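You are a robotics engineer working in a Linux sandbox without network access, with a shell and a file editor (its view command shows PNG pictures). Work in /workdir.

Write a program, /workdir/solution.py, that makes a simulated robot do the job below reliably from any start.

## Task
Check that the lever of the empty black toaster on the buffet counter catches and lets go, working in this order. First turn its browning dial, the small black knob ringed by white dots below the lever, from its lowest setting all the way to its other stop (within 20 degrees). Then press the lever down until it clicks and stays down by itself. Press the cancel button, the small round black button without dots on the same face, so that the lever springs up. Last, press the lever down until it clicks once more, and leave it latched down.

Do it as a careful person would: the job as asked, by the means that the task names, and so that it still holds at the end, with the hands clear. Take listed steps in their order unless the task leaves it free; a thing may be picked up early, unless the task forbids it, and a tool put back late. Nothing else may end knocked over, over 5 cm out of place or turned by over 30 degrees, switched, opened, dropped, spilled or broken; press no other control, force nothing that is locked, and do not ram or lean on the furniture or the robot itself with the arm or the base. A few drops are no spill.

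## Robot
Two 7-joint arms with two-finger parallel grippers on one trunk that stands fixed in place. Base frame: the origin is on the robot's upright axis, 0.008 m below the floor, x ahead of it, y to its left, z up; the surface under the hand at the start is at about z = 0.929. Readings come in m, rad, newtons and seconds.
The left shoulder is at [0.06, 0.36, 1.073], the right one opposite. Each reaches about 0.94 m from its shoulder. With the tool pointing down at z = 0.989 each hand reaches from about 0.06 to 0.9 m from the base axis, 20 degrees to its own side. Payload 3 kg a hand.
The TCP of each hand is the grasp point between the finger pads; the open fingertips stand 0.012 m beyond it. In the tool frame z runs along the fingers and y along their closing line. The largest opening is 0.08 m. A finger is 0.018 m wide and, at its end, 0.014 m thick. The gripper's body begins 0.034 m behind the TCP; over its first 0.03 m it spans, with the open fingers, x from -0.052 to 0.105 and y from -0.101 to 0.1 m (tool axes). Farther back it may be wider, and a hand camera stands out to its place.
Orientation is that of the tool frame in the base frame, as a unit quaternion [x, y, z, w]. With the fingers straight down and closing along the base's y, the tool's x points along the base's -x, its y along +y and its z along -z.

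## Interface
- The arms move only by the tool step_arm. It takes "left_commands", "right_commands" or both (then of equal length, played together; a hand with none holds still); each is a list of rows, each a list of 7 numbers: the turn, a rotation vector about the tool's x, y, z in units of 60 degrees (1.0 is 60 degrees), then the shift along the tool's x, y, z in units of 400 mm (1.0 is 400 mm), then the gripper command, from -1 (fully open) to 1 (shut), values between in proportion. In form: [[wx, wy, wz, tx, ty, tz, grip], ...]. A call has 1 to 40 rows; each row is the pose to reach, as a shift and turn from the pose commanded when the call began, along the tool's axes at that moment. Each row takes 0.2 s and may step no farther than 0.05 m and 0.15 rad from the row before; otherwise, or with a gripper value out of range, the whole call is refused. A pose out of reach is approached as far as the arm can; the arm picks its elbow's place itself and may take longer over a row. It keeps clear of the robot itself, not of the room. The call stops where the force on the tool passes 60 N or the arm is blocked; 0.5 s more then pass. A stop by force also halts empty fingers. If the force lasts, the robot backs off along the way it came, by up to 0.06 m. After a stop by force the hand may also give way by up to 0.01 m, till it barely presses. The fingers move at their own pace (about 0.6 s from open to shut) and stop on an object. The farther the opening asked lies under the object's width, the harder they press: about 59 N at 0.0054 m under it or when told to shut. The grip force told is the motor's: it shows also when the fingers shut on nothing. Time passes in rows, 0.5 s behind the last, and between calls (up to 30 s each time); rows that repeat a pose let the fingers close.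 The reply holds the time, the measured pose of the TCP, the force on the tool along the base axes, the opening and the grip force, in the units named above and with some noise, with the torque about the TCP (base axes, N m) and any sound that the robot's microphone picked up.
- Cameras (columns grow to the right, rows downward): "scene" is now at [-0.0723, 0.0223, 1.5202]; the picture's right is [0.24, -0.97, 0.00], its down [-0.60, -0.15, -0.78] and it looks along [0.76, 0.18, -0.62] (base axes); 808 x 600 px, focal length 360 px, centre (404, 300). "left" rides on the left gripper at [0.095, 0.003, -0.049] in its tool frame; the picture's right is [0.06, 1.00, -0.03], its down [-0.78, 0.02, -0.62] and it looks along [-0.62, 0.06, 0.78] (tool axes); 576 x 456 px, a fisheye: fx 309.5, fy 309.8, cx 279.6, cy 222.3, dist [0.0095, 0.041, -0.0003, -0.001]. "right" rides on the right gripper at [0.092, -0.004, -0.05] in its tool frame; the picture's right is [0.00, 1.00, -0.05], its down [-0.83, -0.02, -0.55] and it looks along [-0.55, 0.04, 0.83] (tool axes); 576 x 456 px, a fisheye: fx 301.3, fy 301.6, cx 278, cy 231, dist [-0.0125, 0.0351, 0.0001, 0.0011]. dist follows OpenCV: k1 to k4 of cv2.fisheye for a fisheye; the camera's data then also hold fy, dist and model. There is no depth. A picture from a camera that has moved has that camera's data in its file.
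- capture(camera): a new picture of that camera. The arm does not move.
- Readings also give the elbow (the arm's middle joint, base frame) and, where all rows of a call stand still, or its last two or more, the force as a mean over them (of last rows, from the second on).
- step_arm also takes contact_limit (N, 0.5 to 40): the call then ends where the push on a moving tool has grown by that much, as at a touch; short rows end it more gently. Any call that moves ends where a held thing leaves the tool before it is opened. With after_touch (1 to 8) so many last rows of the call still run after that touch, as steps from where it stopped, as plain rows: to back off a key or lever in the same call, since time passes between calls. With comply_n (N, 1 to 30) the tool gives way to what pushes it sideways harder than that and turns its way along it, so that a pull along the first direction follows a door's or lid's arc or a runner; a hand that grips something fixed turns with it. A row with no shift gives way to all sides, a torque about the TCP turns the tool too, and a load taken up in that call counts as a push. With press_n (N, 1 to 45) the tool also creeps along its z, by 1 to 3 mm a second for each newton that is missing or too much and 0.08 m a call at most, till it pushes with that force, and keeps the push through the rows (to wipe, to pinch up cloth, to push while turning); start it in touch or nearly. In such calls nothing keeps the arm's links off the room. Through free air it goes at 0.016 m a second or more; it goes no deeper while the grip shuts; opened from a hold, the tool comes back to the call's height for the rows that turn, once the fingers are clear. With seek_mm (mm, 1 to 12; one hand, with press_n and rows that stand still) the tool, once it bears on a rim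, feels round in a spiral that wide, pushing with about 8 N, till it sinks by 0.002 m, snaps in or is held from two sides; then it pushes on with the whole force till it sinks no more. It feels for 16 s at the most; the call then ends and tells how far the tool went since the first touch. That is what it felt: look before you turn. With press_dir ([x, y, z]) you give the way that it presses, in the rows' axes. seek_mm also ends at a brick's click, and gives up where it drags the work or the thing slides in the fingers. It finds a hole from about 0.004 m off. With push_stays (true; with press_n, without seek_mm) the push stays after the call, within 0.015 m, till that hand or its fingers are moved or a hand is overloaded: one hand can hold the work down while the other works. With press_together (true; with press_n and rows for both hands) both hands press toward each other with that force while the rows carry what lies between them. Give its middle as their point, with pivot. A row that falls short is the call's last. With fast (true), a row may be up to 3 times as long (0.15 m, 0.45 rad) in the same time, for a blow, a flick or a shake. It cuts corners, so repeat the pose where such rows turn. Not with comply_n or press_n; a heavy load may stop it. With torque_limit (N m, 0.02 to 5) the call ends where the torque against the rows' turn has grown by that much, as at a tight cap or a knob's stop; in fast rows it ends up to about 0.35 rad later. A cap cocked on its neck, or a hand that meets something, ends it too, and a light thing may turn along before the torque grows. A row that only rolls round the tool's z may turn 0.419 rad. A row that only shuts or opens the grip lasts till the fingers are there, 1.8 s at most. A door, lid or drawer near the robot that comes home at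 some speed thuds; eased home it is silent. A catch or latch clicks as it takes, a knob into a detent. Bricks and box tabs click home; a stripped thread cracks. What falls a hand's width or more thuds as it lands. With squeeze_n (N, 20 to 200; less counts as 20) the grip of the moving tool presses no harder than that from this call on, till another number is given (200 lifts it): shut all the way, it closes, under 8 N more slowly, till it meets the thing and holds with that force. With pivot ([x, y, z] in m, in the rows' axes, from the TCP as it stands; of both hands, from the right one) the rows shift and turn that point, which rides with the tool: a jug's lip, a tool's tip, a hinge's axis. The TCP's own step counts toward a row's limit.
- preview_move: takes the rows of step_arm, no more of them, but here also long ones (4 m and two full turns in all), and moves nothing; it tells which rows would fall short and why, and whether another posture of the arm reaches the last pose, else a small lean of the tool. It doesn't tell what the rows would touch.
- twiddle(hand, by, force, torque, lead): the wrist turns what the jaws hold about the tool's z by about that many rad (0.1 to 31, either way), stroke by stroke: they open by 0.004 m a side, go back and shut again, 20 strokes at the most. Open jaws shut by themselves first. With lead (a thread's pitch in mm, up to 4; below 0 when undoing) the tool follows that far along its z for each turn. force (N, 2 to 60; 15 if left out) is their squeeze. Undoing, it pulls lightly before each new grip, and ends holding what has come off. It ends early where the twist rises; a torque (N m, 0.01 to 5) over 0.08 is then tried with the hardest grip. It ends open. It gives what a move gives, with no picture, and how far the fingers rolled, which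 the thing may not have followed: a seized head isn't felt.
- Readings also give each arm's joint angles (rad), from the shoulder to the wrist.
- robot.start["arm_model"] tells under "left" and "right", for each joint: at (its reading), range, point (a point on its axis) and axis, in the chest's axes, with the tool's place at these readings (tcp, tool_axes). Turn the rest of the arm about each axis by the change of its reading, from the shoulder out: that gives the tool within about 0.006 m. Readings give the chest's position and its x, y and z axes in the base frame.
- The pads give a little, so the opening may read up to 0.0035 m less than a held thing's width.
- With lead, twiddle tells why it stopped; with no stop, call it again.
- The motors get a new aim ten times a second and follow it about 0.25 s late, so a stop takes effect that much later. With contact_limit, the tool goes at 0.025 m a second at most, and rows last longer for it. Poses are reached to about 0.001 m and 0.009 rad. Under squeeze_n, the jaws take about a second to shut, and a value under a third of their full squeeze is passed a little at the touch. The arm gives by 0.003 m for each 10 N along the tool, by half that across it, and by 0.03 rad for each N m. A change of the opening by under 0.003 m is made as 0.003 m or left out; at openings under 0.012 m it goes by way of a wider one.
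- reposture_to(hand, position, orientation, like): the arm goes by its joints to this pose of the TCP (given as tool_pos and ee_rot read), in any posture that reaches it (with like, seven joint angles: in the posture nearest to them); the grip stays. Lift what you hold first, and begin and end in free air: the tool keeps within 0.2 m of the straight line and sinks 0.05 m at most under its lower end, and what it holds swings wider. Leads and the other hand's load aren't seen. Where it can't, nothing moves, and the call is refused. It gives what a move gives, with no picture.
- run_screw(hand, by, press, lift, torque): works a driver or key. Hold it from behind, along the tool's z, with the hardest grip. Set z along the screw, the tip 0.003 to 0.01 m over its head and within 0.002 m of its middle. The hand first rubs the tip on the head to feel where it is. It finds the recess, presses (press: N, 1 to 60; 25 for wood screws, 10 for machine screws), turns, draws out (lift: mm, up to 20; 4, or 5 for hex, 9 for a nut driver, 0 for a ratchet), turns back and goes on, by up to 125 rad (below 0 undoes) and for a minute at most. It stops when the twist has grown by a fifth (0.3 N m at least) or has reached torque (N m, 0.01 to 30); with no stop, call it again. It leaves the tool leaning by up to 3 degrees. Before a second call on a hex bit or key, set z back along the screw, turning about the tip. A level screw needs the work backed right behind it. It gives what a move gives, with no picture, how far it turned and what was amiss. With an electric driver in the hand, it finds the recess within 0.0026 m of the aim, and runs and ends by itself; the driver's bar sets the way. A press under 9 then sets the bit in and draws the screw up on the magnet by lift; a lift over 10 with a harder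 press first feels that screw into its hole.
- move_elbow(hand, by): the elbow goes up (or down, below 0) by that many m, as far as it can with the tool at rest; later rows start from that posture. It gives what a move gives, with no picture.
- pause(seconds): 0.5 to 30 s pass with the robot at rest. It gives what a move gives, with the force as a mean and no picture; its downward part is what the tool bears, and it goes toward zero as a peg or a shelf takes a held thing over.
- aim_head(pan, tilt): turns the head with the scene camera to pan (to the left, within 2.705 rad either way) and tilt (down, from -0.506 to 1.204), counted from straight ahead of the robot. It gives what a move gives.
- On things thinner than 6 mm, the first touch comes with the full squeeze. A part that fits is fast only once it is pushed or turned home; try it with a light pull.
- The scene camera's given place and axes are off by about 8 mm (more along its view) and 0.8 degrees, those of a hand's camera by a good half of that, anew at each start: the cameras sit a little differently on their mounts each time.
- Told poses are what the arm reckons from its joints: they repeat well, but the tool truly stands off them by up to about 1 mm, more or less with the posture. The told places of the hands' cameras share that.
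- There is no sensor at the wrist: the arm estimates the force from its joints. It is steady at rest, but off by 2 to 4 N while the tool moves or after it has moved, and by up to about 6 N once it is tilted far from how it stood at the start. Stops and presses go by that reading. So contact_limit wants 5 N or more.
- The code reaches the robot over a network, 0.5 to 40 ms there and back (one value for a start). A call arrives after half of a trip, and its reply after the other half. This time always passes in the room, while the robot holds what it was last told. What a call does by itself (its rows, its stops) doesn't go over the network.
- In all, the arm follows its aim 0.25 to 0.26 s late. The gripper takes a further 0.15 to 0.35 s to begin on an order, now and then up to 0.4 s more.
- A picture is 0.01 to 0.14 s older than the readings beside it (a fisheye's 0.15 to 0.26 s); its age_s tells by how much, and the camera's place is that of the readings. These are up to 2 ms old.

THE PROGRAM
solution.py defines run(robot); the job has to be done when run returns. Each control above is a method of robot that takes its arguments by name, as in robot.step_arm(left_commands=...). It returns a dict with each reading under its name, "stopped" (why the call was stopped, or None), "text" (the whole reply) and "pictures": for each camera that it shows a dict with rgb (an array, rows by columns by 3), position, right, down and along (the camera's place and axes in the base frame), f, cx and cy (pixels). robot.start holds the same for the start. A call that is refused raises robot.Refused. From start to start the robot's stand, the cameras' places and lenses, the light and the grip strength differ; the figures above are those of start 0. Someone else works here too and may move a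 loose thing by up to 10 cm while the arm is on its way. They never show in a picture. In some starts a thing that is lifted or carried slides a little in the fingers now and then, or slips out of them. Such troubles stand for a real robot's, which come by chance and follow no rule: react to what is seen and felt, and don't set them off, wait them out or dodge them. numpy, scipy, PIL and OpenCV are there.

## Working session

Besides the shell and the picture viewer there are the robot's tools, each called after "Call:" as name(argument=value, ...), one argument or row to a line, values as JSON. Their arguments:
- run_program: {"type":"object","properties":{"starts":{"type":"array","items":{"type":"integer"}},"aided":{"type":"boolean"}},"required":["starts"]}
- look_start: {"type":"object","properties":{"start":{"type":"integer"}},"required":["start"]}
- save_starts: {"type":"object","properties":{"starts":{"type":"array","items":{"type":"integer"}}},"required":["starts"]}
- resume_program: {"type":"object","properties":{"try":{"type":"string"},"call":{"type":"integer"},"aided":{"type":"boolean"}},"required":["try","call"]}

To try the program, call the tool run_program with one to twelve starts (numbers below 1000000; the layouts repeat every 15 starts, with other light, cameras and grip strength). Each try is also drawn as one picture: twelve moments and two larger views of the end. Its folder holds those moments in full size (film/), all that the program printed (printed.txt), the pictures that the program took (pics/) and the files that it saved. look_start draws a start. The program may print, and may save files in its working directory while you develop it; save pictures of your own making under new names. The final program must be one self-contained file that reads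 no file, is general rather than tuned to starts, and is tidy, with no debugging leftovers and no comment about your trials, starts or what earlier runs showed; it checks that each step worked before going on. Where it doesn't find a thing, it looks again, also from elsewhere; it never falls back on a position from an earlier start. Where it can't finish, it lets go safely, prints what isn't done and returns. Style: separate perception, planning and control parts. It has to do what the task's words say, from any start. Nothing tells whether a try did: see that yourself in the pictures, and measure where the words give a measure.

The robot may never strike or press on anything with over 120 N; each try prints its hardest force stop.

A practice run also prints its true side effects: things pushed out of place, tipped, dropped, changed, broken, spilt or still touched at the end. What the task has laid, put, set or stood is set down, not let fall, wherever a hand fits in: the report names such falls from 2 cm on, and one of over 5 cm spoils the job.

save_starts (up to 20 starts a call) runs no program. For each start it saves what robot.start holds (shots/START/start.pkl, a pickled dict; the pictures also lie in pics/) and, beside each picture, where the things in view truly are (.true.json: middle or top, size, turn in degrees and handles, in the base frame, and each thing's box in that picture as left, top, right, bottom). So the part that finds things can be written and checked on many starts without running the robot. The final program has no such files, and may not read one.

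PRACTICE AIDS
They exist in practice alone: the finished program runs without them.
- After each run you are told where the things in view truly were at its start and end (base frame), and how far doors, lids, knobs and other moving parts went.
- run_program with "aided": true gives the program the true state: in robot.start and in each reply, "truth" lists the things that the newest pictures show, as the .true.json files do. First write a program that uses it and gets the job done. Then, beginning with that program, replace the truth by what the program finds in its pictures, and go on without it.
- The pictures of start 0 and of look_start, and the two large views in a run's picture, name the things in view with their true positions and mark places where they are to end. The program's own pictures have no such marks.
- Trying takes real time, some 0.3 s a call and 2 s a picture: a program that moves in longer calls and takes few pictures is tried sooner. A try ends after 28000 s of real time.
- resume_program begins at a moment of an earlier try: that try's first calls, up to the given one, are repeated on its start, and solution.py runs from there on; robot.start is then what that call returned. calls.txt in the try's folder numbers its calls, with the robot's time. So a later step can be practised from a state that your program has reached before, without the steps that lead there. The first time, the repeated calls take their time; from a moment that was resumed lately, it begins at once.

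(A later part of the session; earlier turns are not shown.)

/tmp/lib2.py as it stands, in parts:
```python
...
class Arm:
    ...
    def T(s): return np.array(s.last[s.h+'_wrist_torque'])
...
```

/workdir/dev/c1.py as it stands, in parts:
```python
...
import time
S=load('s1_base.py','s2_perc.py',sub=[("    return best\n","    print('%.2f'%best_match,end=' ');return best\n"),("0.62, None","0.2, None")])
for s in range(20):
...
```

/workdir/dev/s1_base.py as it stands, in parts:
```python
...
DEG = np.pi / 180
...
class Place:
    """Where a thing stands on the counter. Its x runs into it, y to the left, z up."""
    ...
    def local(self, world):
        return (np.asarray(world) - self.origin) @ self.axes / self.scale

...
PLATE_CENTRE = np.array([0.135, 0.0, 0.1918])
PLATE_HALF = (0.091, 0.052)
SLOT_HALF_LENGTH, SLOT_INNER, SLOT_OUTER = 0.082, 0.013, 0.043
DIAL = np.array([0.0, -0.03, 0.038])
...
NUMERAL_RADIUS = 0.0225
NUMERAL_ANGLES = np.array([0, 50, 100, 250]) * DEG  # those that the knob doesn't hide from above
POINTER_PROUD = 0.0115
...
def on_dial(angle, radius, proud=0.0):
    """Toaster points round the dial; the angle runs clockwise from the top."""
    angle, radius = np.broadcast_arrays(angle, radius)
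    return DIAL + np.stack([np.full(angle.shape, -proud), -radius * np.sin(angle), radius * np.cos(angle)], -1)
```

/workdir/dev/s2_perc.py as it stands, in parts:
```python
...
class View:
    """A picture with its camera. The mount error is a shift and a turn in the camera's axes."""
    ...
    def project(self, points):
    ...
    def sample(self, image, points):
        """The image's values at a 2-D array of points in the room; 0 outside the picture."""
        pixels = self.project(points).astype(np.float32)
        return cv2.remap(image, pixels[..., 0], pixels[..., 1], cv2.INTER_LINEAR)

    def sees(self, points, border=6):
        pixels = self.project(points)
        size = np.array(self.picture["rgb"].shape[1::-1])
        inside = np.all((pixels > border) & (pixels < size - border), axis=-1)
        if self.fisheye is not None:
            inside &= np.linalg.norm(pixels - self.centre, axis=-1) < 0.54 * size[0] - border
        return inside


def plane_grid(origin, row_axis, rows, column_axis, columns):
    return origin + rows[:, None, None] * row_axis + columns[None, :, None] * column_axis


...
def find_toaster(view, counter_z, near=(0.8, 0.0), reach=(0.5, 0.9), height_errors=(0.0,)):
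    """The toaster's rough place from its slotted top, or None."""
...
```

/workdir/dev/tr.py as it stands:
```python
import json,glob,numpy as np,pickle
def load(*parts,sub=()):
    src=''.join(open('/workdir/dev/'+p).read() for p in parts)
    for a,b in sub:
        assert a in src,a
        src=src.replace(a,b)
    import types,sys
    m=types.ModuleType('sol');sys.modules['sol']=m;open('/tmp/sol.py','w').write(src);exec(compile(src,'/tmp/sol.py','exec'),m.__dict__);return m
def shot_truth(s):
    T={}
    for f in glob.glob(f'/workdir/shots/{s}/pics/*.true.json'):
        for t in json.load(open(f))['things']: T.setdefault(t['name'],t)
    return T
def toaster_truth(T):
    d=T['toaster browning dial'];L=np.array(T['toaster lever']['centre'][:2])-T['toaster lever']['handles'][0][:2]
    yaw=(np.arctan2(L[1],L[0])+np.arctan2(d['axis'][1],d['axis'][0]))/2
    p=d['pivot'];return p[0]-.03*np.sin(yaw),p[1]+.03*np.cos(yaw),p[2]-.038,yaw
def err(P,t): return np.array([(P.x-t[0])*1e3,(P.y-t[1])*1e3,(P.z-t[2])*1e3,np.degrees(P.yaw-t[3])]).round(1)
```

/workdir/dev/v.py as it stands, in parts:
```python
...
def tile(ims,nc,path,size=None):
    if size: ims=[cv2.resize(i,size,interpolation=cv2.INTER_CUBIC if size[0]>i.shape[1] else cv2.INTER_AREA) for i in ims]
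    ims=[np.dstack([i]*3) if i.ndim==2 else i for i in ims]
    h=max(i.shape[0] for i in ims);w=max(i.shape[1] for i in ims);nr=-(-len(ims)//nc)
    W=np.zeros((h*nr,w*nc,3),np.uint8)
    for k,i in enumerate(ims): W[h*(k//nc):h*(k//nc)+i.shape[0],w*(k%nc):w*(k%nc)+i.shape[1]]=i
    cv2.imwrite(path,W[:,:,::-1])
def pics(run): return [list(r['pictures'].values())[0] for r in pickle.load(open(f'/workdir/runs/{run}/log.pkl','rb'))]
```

View /workdir/pics/a.png

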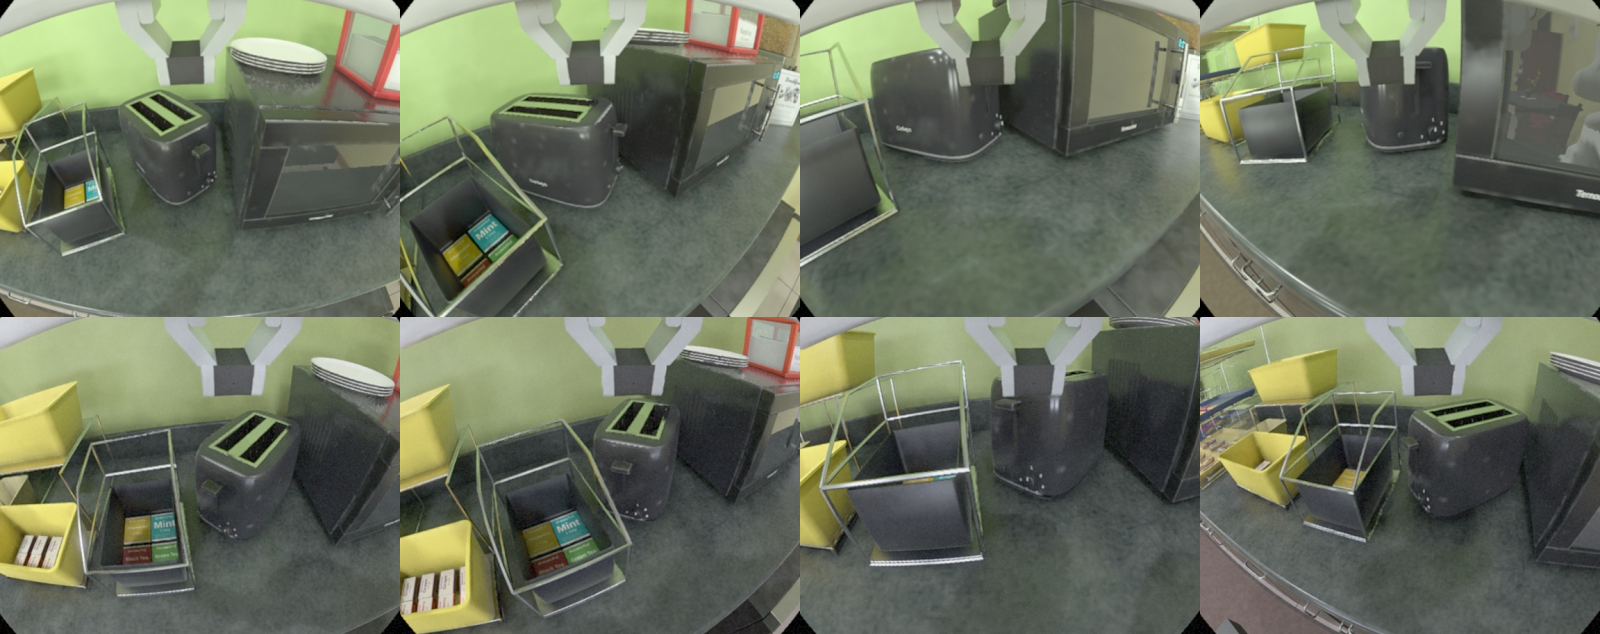

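```bash
cd /workdir/dev; cat >> s1_base.py <<'E'
@dataclass(frozen=True)
class Neighbour:
    """A thing beside the toaster: the lines by which it is found and the boxes to keep out of."""
    name: str
    lines: np.ndarray
    boxes: tuple
    yaw_range: float
    scale_range: float


def outline(*chains):
    return np.array([pair for chain in chains for pair in zip(chain, chain[1:])], float)


def microwave_shape():
    """Counted from the foot of its front left corner."""
    depth, width, top, bottom, door = 0.385, -0.5, 0.291, 0.01, 0.03
    lines = outline(
        [(0, -0.3, bottom), (0, 0, bottom), (0, 0, top), (0, -0.3, top)],
        [(0, 0, top), (depth, 0, top), (depth, 0, 0.15)],
        [(0, 0, bottom), (0.2, 0, bottom)],
        [(door, 0, bottom), (door, 0, top), (door, -0.2, top)],
        [(0, 0, 0.061), (0, -0.3, 0.061)],
        [(0, -0.042, 0.061), (0, -0.042, 0.249)],
        [(0, 0, 0.249), (0, -0.3, 0.249)])
    boxes = (((0, width, 0), (depth, 0, top)),
             ((0.02, width, top), (depth, 0.015, top + 0.06)),  # what may lie on it
             ((0.05, width, top), (depth, -0.2, top + 0.24)),
             ((-0.055, width, 0), (0, -0.33, top)))  # its handle and dial
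    return Neighbour("microwave", lines, boxes, 20 * DEG, 0.02)


def rack_shape():
    """Counted from the middle of its foot."""
    a, b, rail, knee, top = 0.118, 0.083, 0.135, 0.217, 0.223
    sides = [chain for y in (-b, b) for chain in (
        [(a, y, 0), (-a, y, 0), (-a, y, rail), (0.005, y, knee), (a, y, top), (a, y, 0)],
        [(-a, y, rail), (a, y, rail)])]
    bars = [[(x, -b, z), (x, b, z)] for x, z in ((-a, 0.002), (-a, rail), (a, rail), (a, top))]
    a, b = a + 0.004, b + 0.004
    boxes = (((-a, -b, 0), (a, b, 0.165)), ((-0.08, -b, 0), (a, b, 0.195)), ((-0.04, -b, 0), (a, b, 0.228)))
    return Neighbour("wire rack", outline(*sides, *bars), boxes, 60 * DEG, 0.13)


MICROWAVE, RACK = microwave_shape(), rack_shape()


E
cat >> s2_perc.py <<'E'
def peak_offset(values):
    """Index of the largest value, refined by a parabola; None at the ends."""
    i = int(values.argmax())
    if not 0 < i < len(values) - 1:
        return None
    before, at, after = values[i - 1:i + 2]
    return i + 0.5 * (before - after) / (before - 2 * at + after - 1e-9)


def plate_sightings(view, place, search):
    """Edges of the top plate, each as (toaster point, pixel, weighted direction in the picture)."""
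    edges = [((x, side * y, 0), side * sign * Y, X)
             for x in (-0.06, -0.03, 0, 0.03, 0.06) for side in (-1, 1)
             for y, sign in ((SLOT_INNER, -1), (SLOT_OUTER, 1), (PLATE_HALF[1], -1))]
    edges += [((side * PLATE_HALF[0], y, 0), -side * X, Y) for side in (-1, 1) for y in (-0.03, 0, 0.03)]
    if view.position[2] < place.z + PLATE_CENTRE[2] + 0.06:
        return []
    grey, step, found = view.grey(), 0.0004, []
    offsets = np.arange(-search, search, step)
    for point, to_bright, along in edges:
        point = PLATE_CENTRE + point
        strip = place.world(plane_grid(point, to_bright, offsets, along, np.linspace(-0.012, 0.012, 13)))
        slope = np.gradient(cv2.GaussianBlur(view.sample(grey, strip), (0, 0), 1.5).mean(axis=1))
        index = peak_offset(slope)
        if index is not None and slope.max() > 1.5 and view.sees(strip).all():
            seen = point + (offsets[0] + index * step) * to_bright
            pixel, further = view.project(place.world([seen, seen + 0.002 * along]))
            du, dv = (further - pixel) / np.linalg.norm(further - pixel)
            found.append((point, pixel, np.array([dv, -du]) / 0.6))
    return found


def white_marks(view, place):
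    """An image in which marks of the numerals' size stand out, and its pixels per metre there."""
    scale = view.focal[0] / np.linalg.norm(place.world(DIAL) - view.position)
    blur = max(0.8, 0.0013 * scale)
    return view.grey(blur) - view.grey(2.5 * blur), scale


def numeral_sightings(view, place, search):
    """The white numerals round the dial, in the same form as the plate's edges."""
    points = on_dial(NUMERAL_ANGLES, NUMERAL_RADIUS, 0.0003)
    sight = place.local(view.position) - points
    if np.min(-sight[:, 0] / np.linalg.norm(sight, axis=1)) < 0.35:
        return []
    beside_knob = points - sight * POINTER_PROUD / sight[:, :1] - DIAL
    points = points[(np.hypot(*beside_knob[:, 1:].T) > 0.0155) & view.sees(place.world(points))]
    if len(points) < 3:
        return []
    marks, scale = white_marks(view, place)
    expected = view.project(place.world(points))
    reach = int(search * scale) + 2
    shifts = np.array(list(product(range(-reach, reach + 1), repeat=2)))
    tried = expected + shifts[:, None]
    strength = map_coordinates(cv2.dilate(marks, np.ones((3, 3))) + marks, tried.T[::-1], order=1).T / 2
    best = strength.min(axis=1).argmax()
    if strength[best].min() < 5:
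        return []
    ticks = np.linspace(-1, 1, 21) * max(2.0, 0.003 * scale)
    window = np.array(list(product(ticks, repeat=2)))
    found = []
    for point, pixel in zip(points, tried[best]):
        for _ in range(3):
            values = map_coordinates(marks, (pixel + window).T[::-1], order=1)
            weights = np.maximum(values - 0.5 * values.max(), 1e-9)
            pixel = pixel + weights @ window / weights.sum()
        found += [(point, pixel, direction / 0.3) for direction in np.eye(2)]
    return found


class ToasterTracker:
    """Fits the toaster's places and the mount error of one hand's camera to all that it has seen."""

    MOUNT_DOUBT = np.array([0.003, 0.003, 0.004, 0.008, 0.008, 0.008])

    def __init__(self):
        self.mount_error = np.zeros(6)
        self.stands = []  # one for each place where the toaster stood still: [place, prior, doubt, looks]

    @property
    def place(self):
        return self.stands[-1][0]

    def view(self, picture):
        return View(picture, self.mount_error)

    def begin(self, guess, doubt):
        """The toaster may have moved: start anew from a guess with a doubt in x, y, z and yaw."""
        self.stands.append([guess, guess, np.array(doubt), []])

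    def add(self, picture, search):
        """Take in a picture of the toaster where it now stands. True if it shows the numerals."""
        looks = self.stands[-1][3]
        looks.append((picture, plate_sightings(self.view(picture), self.place, min(search, 0.012))))
        self._solve()
        for reach in (search, 0.003):
            view = self.view(picture)
            numerals = numeral_sightings(view, self.place, reach)
            looks[-1] = (picture, plate_sightings(view, self.place, 0.005) + numerals)
            self._solve()
        return bool(numerals) and np.abs(self._misfit(picture, numerals, self.place, self.mount_error)).max() < 6

    @staticmethod
    def _misfit(picture, sightings, place, mount_error):
        points, pixels, directions = map(np.array, zip(*sightings))
        return np.sum((View(picture, mount_error).project(place.world(points)) - pixels) * directions, axis=1)

    def _solve(self):
        def numbers(place):
            return np.array([place.x, place.y, place.z, place.yaw])

        def misfits(values):
            parts = [values[:6] / self.MOUNT_DOUBT]
            for (_, prior, doubt, looks), own in zip(self.stands, values[6:].reshape(-1, 4)):
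                parts.append((own - numbers(prior)) / doubt)
                parts += [self._misfit(*look, Place(*own), values[:6]) for look in looks if look[1]]
            return np.concatenate(parts)

        first = np.concatenate([self.mount_error, *(numbers(stand[0]) for stand in self.stands)])
        values = least_squares(misfits, first, loss="soft_l1", x_scale=0.003, max_nfev=25, ftol=1e-4).x
        self.mount_error = values[:6]
        for stand, own in zip(self.stands, values[6:].reshape(-1, 4)):
            stand[0] = Place(*own)


def line_evidence(view, blur):
    """For twelve directions in the picture: how much each pixel looks like part of such a line."""
    shade = np.log(view.grey(0.8) + 12)
    du, dv = (cv2.Sobel(shade, cv2.CV_32F, *order, scale=1 / 8) for order in ((1, 0), (0, 1)))
    layers = []
    for angle in np.arange(12) * np.pi / 12:
        along = cv2.getGaborKernel((17, 17), 4.0, angle, 1e6, 8.0, 0)
        step = np.abs(cv2.filter2D(dv * np.cos(angle) - du * np.sin(angle), -1, along / along.sum()))
        step = (step / (step + 0.025)).astype(np.float32)
        layers.append(cv2.GaussianBlur(step, (0, 0), blur) - cv2.GaussianBlur(step, (0, 0), 3 * blur + 4))
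    return np.array(layers)


def find_neighbour(views, shape, counter_z, centre, reach):
    """Search for the place where the shape's lines lie on lines in all views. Gives place and score."""
    counts = np.ceil(np.linalg.norm(shape.lines[:, 1] - shape.lines[:, 0], axis=1) / 0.04).astype(int)
    points = np.array([a + (b - a) * (i + 0.5) / n for (a, b), n in zip(shape.lines, counts) for i in range(n)])
    points = np.stack([points, points + 0.02 * np.repeat(shape.lines[:, 1] - shape.lines[:, 0], counts, axis=0)])

    def scores(tries, evidence):
        x, y, yaw, scale = tries.T[..., None, None]
        u, v, w = np.moveaxis(points, -1, 0)
        world = np.stack([x + scale * (u * np.cos(yaw) - v * np.sin(yaw)),
                          y + scale * (u * np.sin(yaw) + v * np.cos(yaw)), counter_z + scale * w], -1)
        total = 0
        for view, layers in zip(views, evidence):
            pixel, further = np.moveaxis(view.project(world), 1, 0)
            direction = np.rint(np.arctan2(*(further - pixel).T[::-1]).T * 12 / np.pi).astype(int) % 12
            column, row = np.moveaxis(np.rint(pixel).astype(int) % layers.shape[:0:-1], -1, 0)
            total = total + (layers[direction, row, column] * view.holds(pixel)).mean(axis=1)
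        return total / len(views)

    random = np.random.default_rng(0)
    middle, span = np.array([*centre, 0, 1]), np.array([*reach, shape.yaw_range, shape.scale_range])
    tries = middle + span * random.uniform(-1, 1, (24000, 4))
    for blur, keep, scatter in ((5, 400, 1), (3, 200, 0.7), (2, 100, 0.5), (1.5, 30, 0.3), (1, 10, 0.15), (1, 5, 0.07), (1, 1, 0)):
        evidence = [line_evidence(view, blur) for view in views]
        marks = np.concatenate([scores(part, evidence) for part in np.array_split(tries, len(tries) // 500)])
        best = tries[np.argsort(-marks)[:keep]]
        noise = scatter * random.normal(size=(3000, 4)) * (0.01, 0.01, 3 * DEG, 0.03)
        tries = np.vstack([best, np.clip(np.resize(best, noise.shape) + noise, middle - span, middle + span)])
    x, y, yaw, scale = best[0]
    return Place(x, y, counter_z, yaw, scale), marks.max()


E
python3 - <<'E'
s=open('s2_perc.py').read()
s=s.replace('''    def sees(self, points, border=6):
        pixels = self.project(points)
''','''    def sees(self, points):
        return self.holds(self.project(points))

    def holds(self, pixels, border=6):
''')
open('s2_perc.py','w').write(s)
E
cat > c2.py <<'E'
from tr import *;from v import *
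import time,sys
np.set_printoptions(precision=1,suppress=True,linewidth=160)
S=load('s1_base.py','s2_perc.py')
ims=[];out={}
for s in (0,1,5,7,9,10,11,12,13,14):
    log=pickle.load(open(f'../runs/009_start{s}/log.pkl','rb'));T=shot_truth(s)
    for r in log:
        for t in r['truth']: T.setdefault(t['name'],t)
    t=toaster_truth(T);P=pics(f'009_start{s}')[1:];t0=time.time()
    tk=S.ToasterTracker();g=S.find_toaster(S.View(P[0]),S.ROUGH_COUNTER_Z,(t[0]+.1,t[1]),(.3,.3));tk.begin(g,(.03,.03,.01,.1))
    ok=[int(tk.add(p,.012)) for p in P];pl=tk.place
    print(s,err(g,t),err(pl,t),ok,tk.mount_error*1e3,round(time.time()-t0,1));t0=time.time()
    V=[tk.view(p) for p in P]
    m,sm=S.find_neighbour(V,S.MICROWAVE,pl.z,(pl.x-.07,pl.y-.22),(.18,.2))
    k,sk=S.find_neighbour(V,S.RACK,pl.z,(pl.x,pl.y+.28),(.18,.2))
    md=T['microwave door'];v=np.array(md['centre'][:2])-md['pivot'][:2];tm=(*md['pivot'][:2],t[2],np.arctan2(v[1],v[0])+np.pi/2-.08)
    rk=T.get('wire tea rack',T.get('tea caddy'))
    print('   mw',err(m,tm),round(m.scale,3),round(sm,3),'rack',rk and err(k,(*rk['centre'][:2],t[2],np.radians(rk['yaw']+90))),round(k.scale,3),rk and rk['size'][0],round(sk,3),round(time.time()-t0,1))
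    out[s]=[(p.x,p.y,p.z,p.yaw,p.scale) for p in (pl,m,k)]
    im=gam(P[0]['rgb']).copy()
    for sh,p in ((S.MICROWAVE,m),(S.RACK,k)):
        for a,b in sh.lines:
            for u in V[0].project(p.world(np.linspace(a,b,12))): cv2.circle(im,tuple(np.rint(u).astype(int)),1,(255,0,0),-1)
    ims.append(im[::-1,::-1][60:400])
pickle.dump(out,open('fits.pkl','wb'))
tile(ims,4,'../pics/a.png',(400,236))
E
python3 c2.py
```

```text
0 [ 6.1  4.8 -5.  -1.9] [ 0.7 -2.  -9.1  0.3] [1, 1, 1, 1, 1, 1] [-1.7 -5.1 10.9  0.3  2.2 -7.5] 0.5
   mw [ 6.  -1.7 -9.1  0.5] 1.002 0.157 rack [ 1.4  2.4 -9.1  0.1] 1.082 0.184 0.157 18.5
1 [-23.   -4.1  10.    1.5] [ -1.6  -5.7 -10.6  -0.4] [1, 1, 1, 1, 0, 1] [-4.9 -5.5 -7.5 -1.7 -2.2 10.9] 0.6
   mw [ -2.6  -1.1 -10.6  -1. ] 1.017 0.14 rack [  1.4  -3.  -10.6  -0.2] 1.091 0.182 0.157 18.2
5 [14.6  9.2 -5.   0.2] [ -3.9  -4.4 -17.1  -1.3] [1, 0, 1, 1, 1, 0] [-14.   -9.8  -0.1  13.6   4.2  10.5] 0.5
   mw [ -2.6  -5.9 -17.1   0.4] 0.996 0.116 rack [  0.4   4.1 -17.1   0.1] 1.053 0.175 0.122 18.1
7 [-17.    0.    6.   -1.8] [-0.1 -3.6  7.8 -0.1] [1, 1, 1, 1, 1, 1] [ -3.8   7.5 -10.6  -4.    8.   -5.1] 0.5
   mw [-0.1  0.4  7.8 -0. ] 1.006 0.147 rack [-2.6 -3.2  7.8  0.1] 1.006 0.172 0.159 17.8
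9 [15.1  1.2 -6.   0.3] [-0.3 -1.7 -1.1  1.2] [1, 1, 1, 1, 1, 1] [ -1.4  -5.8  -8.1  -2.6  -0.6 -24.7] 0.5
   mw [ 2.7  1.8 -1.1  0.4] 1.02 0.152 rack [-4.8  0.2 -1.1  0.7] 0.956 0.167 0.162 17.1
10 [18.5  9.5 -6.  -1.1] [-2.8 -3.  -8.8  0. ] [1, 0, 1, 1, 1, 1] [ -7.4 -11.6  -0.3   2.7   1.4   3.1] 0.5
   mw [-0.1 -4.2 -8.8  0.7] 0.996 0.139 rack [-2.7 -0.  -8.8  1.2] 1.001 0.169 0.125 17.8
11 [ 7.   1.9 -2.  -1.7] [ 1.6 -3.8  3.5  0.5] [1, 1, 1, 1, 1, 1] [-12.3  -1.6  -1.1  -7.7  22.2 -11.8] 0.5
   mw [ 2.3 -4.4  3.5  0.8] 1.009 0.126 rack [-1.9 -0.3  3.5  1.6] 1.059 0.178 0.16 18.1
12 [-23.3   2.1  12.    1.4] [-1.1  3.4 -5.3  1.3] [1, 1, 1, 1, 1, 1] [ -9.1  -4.6   8.1  -6.6  15.8 -10.9] 0.5
   mw [ 5.5  4.6 -5.3  1.4] 1.008 0.167 rack [-9.6  1.6 -5.3  1.3] 1.097 0.189 0.128 17.8
13 [-11.3   1.3   7.   -0.2] [ 0.4 -3.   0.  -1.1] [1, 1, 1, 1, 1, 0] [-1.  -0.6 -5.  -1.8 -0.9  6.1] 0.5
   mw [ 2.7 -2.7  0.  -0.4] 1.002 0.136 rack [ 2.4 -3.9  0.  -0.8] 0.98 0.166 0.16 17.9
14 [-0.4 -3.2  2.  -0. ] [0.2 1.8 7.4 0.6] [1, 1, 0, 1, 1, 0] [-1.5  8.4 -3.7  7.  16.   2.1] 0.5
   mw [9.  1.4 7.4 1.1] 1.001 0.107 rack [-2.5  2.4  7.4 -0.1] 0.984 0.168 0.163 18.3
```

```bash
cd /workdir; ls; ls dev; cat dev/s1_base.py
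```

```text
dev
pics
runs
shots
solution.py
start0
t.py
t2.py
t3.py
c1.py
c2.py
cam.py
corr7.npy
e1.py
e2.py
e3.py
e4.py
e5.py
e6.py
e7.py
fits.pkl
k1.py
k2.py
lib.py
m1.py
m2.py
m3.py
s1_base.py
s2_perc.py
tr.py
v.py
"""Test a toaster: dial to its far stop, latch the lever, cancel, latch again.

The file has four parts: shapes, perception, planning and control.
Lengths are in metres and angles in radians unless a name says degrees.
"""
from dataclasses import dataclass, replace
from itertools import product

import cv2
import numpy as np
from scipy.ndimage import map_coordinates
from scipy.optimize import least_squares
from scipy.spatial.transform import Rotation

DEG = np.pi / 180
X, Y, Z = np.eye(3)


class Unfinished(Exception):
    """A step could not be done; the message says why."""


# =============================================================================
# Shapes
# =============================================================================

def turn(axis, angle):
    """Rotation matrix about a unit axis."""
    return cv2.Rodrigues(np.asarray(axis, float) * angle)[0]


def rotvec(matrix):
    return Rotation.from_matrix(matrix).as_rotvec()


@dataclass(frozen=True)
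class Place:
    """Where a thing stands on the counter. Its x runs into it, y to the left, z up."""
    x: float
    y: float
    z: float
    yaw: float
    scale: float = 1.0

    @property
    def origin(self):
        return np.array([self.x, self.y, self.z])

    @property
    def axes(self):
        return turn(Z, self.yaw)

    def world(self, local):
        return self.origin + self.scale * np.asarray(local) @ self.axes.T

    def local(self, world):
        return (np.asarray(world) - self.origin) @ self.axes / self.scale

    def swivelled(self, angle, about):
        """This place after a turn about an upright axis through a local point."""
        pivot = self.world(about)
        x, y, _ = pivot + turn(Z, angle) @ (self.origin - pivot)
        return replace(self, x=x, y=y, yaw=self.yaw + angle)


ROUGH_COUNTER_Z = 0.923

# The toaster, counted from the foot of the middle of its control face.
TOASTER_SIZE = np.array([0.27, 0.17, 0.19])
TOASTER_CORNER = 0.045
PLATE_CENTRE = np.array([0.135, 0.0, 0.1918])
PLATE_HALF = (0.091, 0.052)
SLOT_HALF_LENGTH, SLOT_INNER, SLOT_OUTER = 0.082, 0.013, 0.043
DIAL = np.array([0.0, -0.03, 0.038])
DIAL_DIAMETER = 0.0228
DIAL_RANGE = 250 * DEG
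NUMERAL_RADIUS = 0.0225
NUMERAL_ANGLES = np.array([0, 50, 100, 250]) * DEG  # those that the knob doesn't hide from above
POINTER_PROUD = 0.0115
CANCEL = np.array([-0.0038, 0.03, 0.038])
LEVER_TOP = np.array([-0.012, 0.0, 0.163])
LEVER_SIZE = np.array([0.019, 0.032, 0.010])
LEVER_TRAVEL = 0.076


def on_dial(angle, radius, proud=0.0):
    """Toaster points round the dial; the angle runs clockwise from the top."""
    angle, radius = np.broadcast_arrays(angle, radius)
    return DIAL + np.stack([np.full(angle.shape, -proud), -radius * np.sin(angle), radius * np.cos(angle)], -1)


@dataclass(frozen=True)
class Neighbour:
    """A thing beside the toaster: the lines by which it is found and the boxes to keep out of."""
    name: str
    lines: np.ndarray
    boxes: tuple
    yaw_range: float
    scale_range: float


def outline(*chains):
    return np.array([pair for chain in chains for pair in zip(chain, chain[1:])], float)


def microwave_shape():
    """Counted from the foot of its front left corner."""
    depth, width, top, bottom, door = 0.385, -0.5, 0.291, 0.01, 0.03
    lines = outline(
        [(0, -0.3, bottom), (0, 0, bottom), (0, 0, top), (0, -0.3, top)],
        [(0, 0, top), (depth, 0, top), (depth, 0, 0.15)],
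        [(0, 0, bottom), (0.2, 0, bottom)],
        [(door, 0, bottom), (door, 0, top), (door, -0.2, top)],
        [(0, 0, 0.061), (0, -0.3, 0.061)],
        [(0, -0.042, 0.061), (0, -0.042, 0.249)],
        [(0, 0, 0.249), (0, -0.3, 0.249)])
    boxes = (((0, width, 0), (depth, 0, top)),
             ((0.02, width, top), (depth, 0.015, top + 0.06)),  # what may lie on it
             ((0.05, width, top), (depth, -0.2, top + 0.24)),
             ((-0.055, width, 0), (0, -0.33, top)))  # its handle and dial
    return Neighbour("microwave", lines, boxes, 20 * DEG, 0.02)


def rack_shape():
    """Counted from the middle of its foot."""
    a, b, rail, knee, top = 0.118, 0.083, 0.135, 0.217, 0.223
    sides = [chain for y in (-b, b) for chain in (
        [(a, y, 0), (-a, y, 0), (-a, y, rail), (0.005, y, knee), (a, y, top), (a, y, 0)],
        [(-a, y, rail), (a, y, rail)])]
    bars = [[(x, -b, z), (x, b, z)] for x, z in ((-a, 0.002), (-a, rail), (a, rail), (a, top))]
    a, b = a + 0.004, b + 0.004
    boxes = (((-a, -b, 0), (a, b, 0.165)), ((-0.08, -b, 0), (a, b, 0.195)), ((-0.04, -b, 0), (a, b, 0.228)))
    return Neighbour("wire rack", outline(*sides, *bars), boxes, 60 * DEG, 0.13)


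MICROWAVE, RACK = microwave_shape(), rack_shape()
```

```bash
cd /workdir; cat dev/s2_perc.py
```

```text
# =============================================================================
# Perception
# =============================================================================

class View:
    """A picture with its camera. The mount error is a shift and a turn in the camera's axes."""

    def __init__(self, picture, mount_error=np.zeros(6)):
        self.picture = picture
        u, _, vt = np.linalg.svd(np.column_stack([picture[k] for k in ("right", "down", "along")]))
        self.position = np.asarray(picture["position"]) + u @ vt @ mount_error[:3]
        self.axes = u @ vt @ turn(mount_error[3:], 1.0)
        self.focal = np.array([picture["f"], picture.get("fy", picture["f"])])
        self.centre = np.array([picture["cx"], picture["cy"]])
        self.fisheye = picture.get("dist")

    def grey(self, blur=0.6):
        grey = cv2.cvtColor(np.asarray(self.picture["rgb"], np.uint8), cv2.COLOR_RGB2GRAY)
        return cv2.GaussianBlur(grey.astype(np.float32), (0, 0), blur)

    def project(self, points):
        ray = (np.asarray(points) - self.position) @ self.axes
        if self.fisheye is None:
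            return ray[..., :2] / np.maximum(ray[..., 2:], 1e-3) * self.focal + self.centre
        across = np.hypot(ray[..., 0], ray[..., 1]) + 1e-12
        angle = np.arctan2(across, ray[..., 2])
        bent = angle * np.polyval([*self.fisheye[::-1], 1.0], angle ** 2)
        return ray[..., :2] * (bent / across)[..., None] * self.focal + self.centre

    def sample(self, image, points):
        """The image's values at a 2-D array of points in the room; 0 outside the picture."""
        pixels = self.project(points).astype(np.float32)
        return cv2.remap(image, pixels[..., 0], pixels[..., 1], cv2.INTER_LINEAR)

    def sees(self, points):
        return self.holds(self.project(points))

    def holds(self, pixels, border=6):
        size = np.array(self.picture["rgb"].shape[1::-1])
        inside = np.all((pixels > border) & (pixels < size - border), axis=-1)
        if self.fisheye is not None:
            inside &= np.linalg.norm(pixels - self.centre, axis=-1) < 0.54 * size[0] - border
        return inside


def plane_grid(origin, row_axis, rows, column_axis, columns):
    return origin + rows[:, None, None] * row_axis + columns[None, :, None] * column_axis


def plate_pattern(yaw, cell):
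    """Brightness and mask of the toaster's top from above: a bright plate with two dark slots."""
    ticks = np.arange(-45, 46) * cell
    along, across, _ = np.abs(plane_grid(np.zeros(3), X, ticks, Y, ticks) @ turn(Z, yaw)).transpose(2, 0, 1)
    pattern = np.where((along < PLATE_HALF[0]) & (across < PLATE_HALF[1]), 1.0, 0.3)
    pattern[(along < SLOT_HALF_LENGTH) & (across > SLOT_INNER) & (across < SLOT_OUTER)] = 0.0
    mask = (along < PLATE_HALF[0] + 0.015) & (across < PLATE_HALF[1] + 0.015)
    return cv2.GaussianBlur(pattern.astype(np.float32), (0, 0), 0.7), mask.astype(np.float32)


def find_toaster(view, counter_z, near=(0.8, 0.0), reach=(0.5, 0.9), height_errors=(0.0,)):
    """The toaster's rough place from its slotted top, or None."""
    cell = 0.003
    xs, ys = (np.arange(c - r, c + r, cell) for c, r in zip(near, reach))
    tops = [view.sample(view.grey(), plane_grid((counter_z + PLATE_CENTRE[2] + error) * Z, X, xs, Y, ys))
            for error in height_errors]
    best_match, best = 0.68, None
    for yaw, top in product(np.arange(-88, 90, 4) * DEG, tops):
        pattern, mask = plate_pattern(yaw, cell)
        count = mask.sum()
        pattern = (pattern - (pattern * mask).sum() / count) * mask
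        spread = cv2.filter2D(top * top, -1, mask) - cv2.filter2D(top, -1, mask) ** 2 / count
        match = cv2.filter2D(top, -1, pattern / np.linalg.norm(pattern)) / np.sqrt(np.abs(spread) + 50 * count)
        row, column = np.unravel_index(match.argmax(), match.shape)
        if match[row, column] > best_match:
            x, y, _ = np.array([xs[row], ys[column], 0.0]) - turn(Z, yaw) @ PLATE_CENTRE
            best_match, best = match[row, column], Place(x, y, counter_z, yaw)
    return best


def peak_offset(values):
    """Index of the largest value, refined by a parabola; None at the ends."""
    i = int(values.argmax())
    if not 0 < i < len(values) - 1:
        return None
    before, at, after = values[i - 1:i + 2]
    return i + 0.5 * (before - after) / (before - 2 * at + after - 1e-9)


def plate_sightings(view, place, search):
    """Edges of the top plate, each as (toaster point, pixel, weighted direction in the picture)."""
    edges = [((x, side * y, 0), side * sign * Y, X)
             for x in (-0.06, -0.03, 0, 0.03, 0.06) for side in (-1, 1)
             for y, sign in ((SLOT_INNER, -1), (SLOT_OUTER, 1), (PLATE_HALF[1], -1))]
    edges += [((side * PLATE_HALF[0], y, 0), -side * X, Y) for side in (-1, 1) for y in (-0.03, 0, 0.03)]
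    if view.position[2] < place.z + PLATE_CENTRE[2] + 0.06:
        return []
    grey, step, found = view.grey(), 0.0004, []
    offsets = np.arange(-search, search, step)
    for point, to_bright, along in edges:
        point = PLATE_CENTRE + point
        strip = place.world(plane_grid(point, to_bright, offsets, along, np.linspace(-0.012, 0.012, 13)))
        slope = np.gradient(cv2.GaussianBlur(view.sample(grey, strip), (0, 0), 1.5).mean(axis=1))
        index = peak_offset(slope)
        if index is not None and slope.max() > 1.5 and view.sees(strip).all():
            seen = point + (offsets[0] + index * step) * to_bright
            pixel, further = view.project(place.world([seen, seen + 0.002 * along]))
            du, dv = (further - pixel) / np.linalg.norm(further - pixel)
            found.append((point, pixel, np.array([dv, -du]) / 0.6))
    return found


def white_marks(view, place):
    """An image in which marks of the numerals' size stand out, and its pixels per metre there."""
    scale = view.focal[0] / np.linalg.norm(place.world(DIAL) - view.position)
    blur = max(0.8, 0.0013 * scale)
    return view.grey(blur) - view.grey(2.5 * blur), scale


def numeral_sightings(view, place, search):
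    """The white numerals round the dial, in the same form as the plate's edges."""
    points = on_dial(NUMERAL_ANGLES, NUMERAL_RADIUS, 0.0003)
    sight = place.local(view.position) - points
    if np.min(-sight[:, 0] / np.linalg.norm(sight, axis=1)) < 0.35:
        return []
    beside_knob = points - sight * POINTER_PROUD / sight[:, :1] - DIAL
    points = points[(np.hypot(*beside_knob[:, 1:].T) > 0.0155) & view.sees(place.world(points))]
    if len(points) < 3:
        return []
    marks, scale = white_marks(view, place)
    expected = view.project(place.world(points))
    reach = int(search * scale) + 2
    shifts = np.array(list(product(range(-reach, reach + 1), repeat=2)))
    tried = expected + shifts[:, None]
    strength = map_coordinates(cv2.dilate(marks, np.ones((3, 3))) + marks, tried.T[::-1], order=1).T / 2
    best = strength.min(axis=1).argmax()
    if strength[best].min() < 5:
        return []
    ticks = np.linspace(-1, 1, 21) * max(2.0, 0.003 * scale)
    window = np.array(list(product(ticks, repeat=2)))
    found = []
    for point, pixel in zip(points, tried[best]):
        for _ in range(3):
            values = map_coordinates(marks, (pixel + window).T[::-1], order=1)
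            weights = np.maximum(values - 0.5 * values.max(), 1e-9)
            pixel = pixel + weights @ window / weights.sum()
        found += [(point, pixel, direction / 0.3) for direction in np.eye(2)]
    return found


class ToasterTracker:
    """Fits the toaster's places and the mount error of one hand's camera to all that it has seen."""

    MOUNT_DOUBT = np.array([0.003, 0.003, 0.004, 0.008, 0.008, 0.008])

    def __init__(self):
        self.mount_error = np.zeros(6)
        self.stands = []  # one for each place where the toaster stood still: [place, prior, doubt, looks]

    @property
    def place(self):
        return self.stands[-1][0]

    def view(self, picture):
        return View(picture, self.mount_error)

    def begin(self, guess, doubt):
        """The toaster may have moved: start anew from a guess with a doubt in x, y, z and yaw."""
        self.stands.append([guess, guess, np.array(doubt), []])

    def add(self, picture, search):
        """Take in a picture of the toaster where it now stands. True if it shows the numerals."""
        looks = self.stands[-1][3]
        looks.append((picture, plate_sightings(self.view(picture), self.place, min(search, 0.012))))
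        self._solve()
        for reach in (search, 0.003):
            view = self.view(picture)
            numerals = numeral_sightings(view, self.place, reach)
            looks[-1] = (picture, plate_sightings(view, self.place, 0.005) + numerals)
            self._solve()
        return bool(numerals) and np.abs(self._misfit(picture, numerals, self.place, self.mount_error)).max() < 6

    @staticmethod
    def _misfit(picture, sightings, place, mount_error):
        points, pixels, directions = map(np.array, zip(*sightings))
        return np.sum((View(picture, mount_error).project(place.world(points)) - pixels) * directions, axis=1)

    def _solve(self):
        def numbers(place):
            return np.array([place.x, place.y, place.z, place.yaw])

        def misfits(values):
            parts = [values[:6] / self.MOUNT_DOUBT]
            for (_, prior, doubt, looks), own in zip(self.stands, values[6:].reshape(-1, 4)):
                parts.append((own - numbers(prior)) / doubt)
                parts += [self._misfit(*look, Place(*own), values[:6]) for look in looks if look[1]]
            return np.concatenate(parts)

        first = np.concatenate([self.mount_error, *(numbers(stand[0]) for stand in self.stands)])
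        values = least_squares(misfits, first, loss="soft_l1", x_scale=0.003, max_nfev=25, ftol=1e-4).x
        self.mount_error = values[:6]
        for stand, own in zip(self.stands, values[6:].reshape(-1, 4)):
            stand[0] = Place(*own)


def line_evidence(view, blur):
    """For twelve directions in the picture: how much each pixel looks like part of such a line."""
    shade = np.log(view.grey(0.8) + 12)
    du, dv = (cv2.Sobel(shade, cv2.CV_32F, *order, scale=1 / 8) for order in ((1, 0), (0, 1)))
    layers = []
    for angle in np.arange(12) * np.pi / 12:
        along = cv2.getGaborKernel((17, 17), 4.0, angle, 1e6, 8.0, 0)
        step = np.abs(cv2.filter2D(dv * np.cos(angle) - du * np.sin(angle), -1, along / along.sum()))
        step = (step / (step + 0.025)).astype(np.float32)
        layers.append(cv2.GaussianBlur(step, (0, 0), blur) - cv2.GaussianBlur(step, (0, 0), 3 * blur + 4))
    return np.array(layers)


def find_neighbour(views, shape, counter_z, centre, reach):
    """Search for the place where the shape's lines lie on lines in all views. Gives place and score."""
    counts = np.ceil(np.linalg.norm(shape.lines[:, 1] - shape.lines[:, 0], axis=1) / 0.04).astype(int)
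    points = np.array([a + (b - a) * (i + 0.5) / n for (a, b), n in zip(shape.lines, counts) for i in range(n)])
    points = np.stack([points, points + 0.02 * np.repeat(shape.lines[:, 1] - shape.lines[:, 0], counts, axis=0)])

    def scores(tries, evidence):
        x, y, yaw, scale = tries.T[..., None, None]
        u, v, w = np.moveaxis(points, -1, 0)
        world = np.stack([x + scale * (u * np.cos(yaw) - v * np.sin(yaw)),
                          y + scale * (u * np.sin(yaw) + v * np.cos(yaw)), counter_z + scale * w], -1)
        total = 0
        for view, layers in zip(views, evidence):
            pixel, further = np.moveaxis(view.project(world), 1, 0)
            direction = np.rint(np.arctan2(*(further - pixel).T[::-1]).T * 12 / np.pi).astype(int) % 12
            column, row = np.moveaxis(np.rint(pixel).astype(int) % layers.shape[:0:-1], -1, 0)
            total = total + (layers[direction, row, column] * view.holds(pixel)).mean(axis=1)
        return total / len(views)

    random = np.random.default_rng(0)
    middle, span = np.array([*centre, 0, 1]), np.array([*reach, shape.yaw_range, shape.scale_range])
    tries = middle + span * random.uniform(-1, 1, (24000, 4))
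    for blur, keep, scatter in ((5, 400, 1), (3, 200, 0.7), (2, 100, 0.5), (1.5, 30, 0.3), (1, 10, 0.15), (1, 5, 0.07), (1, 1, 0)):
        evidence = [line_evidence(view, blur) for view in views]
        marks = np.concatenate([scores(part, evidence) for part in np.array_split(tries, len(tries) // 500)])
        best = tries[np.argsort(-marks)[:keep]]
        noise = scatter * random.normal(size=(3000, 4)) * (0.01, 0.01, 3 * DEG, 0.03)
        tries = np.vstack([best, np.clip(np.resize(best, noise.shape) + noise, middle - span, middle + span)])
    x, y, yaw, scale = best[0]
    return Place(x, y, counter_z, yaw, scale), marks.max()
```

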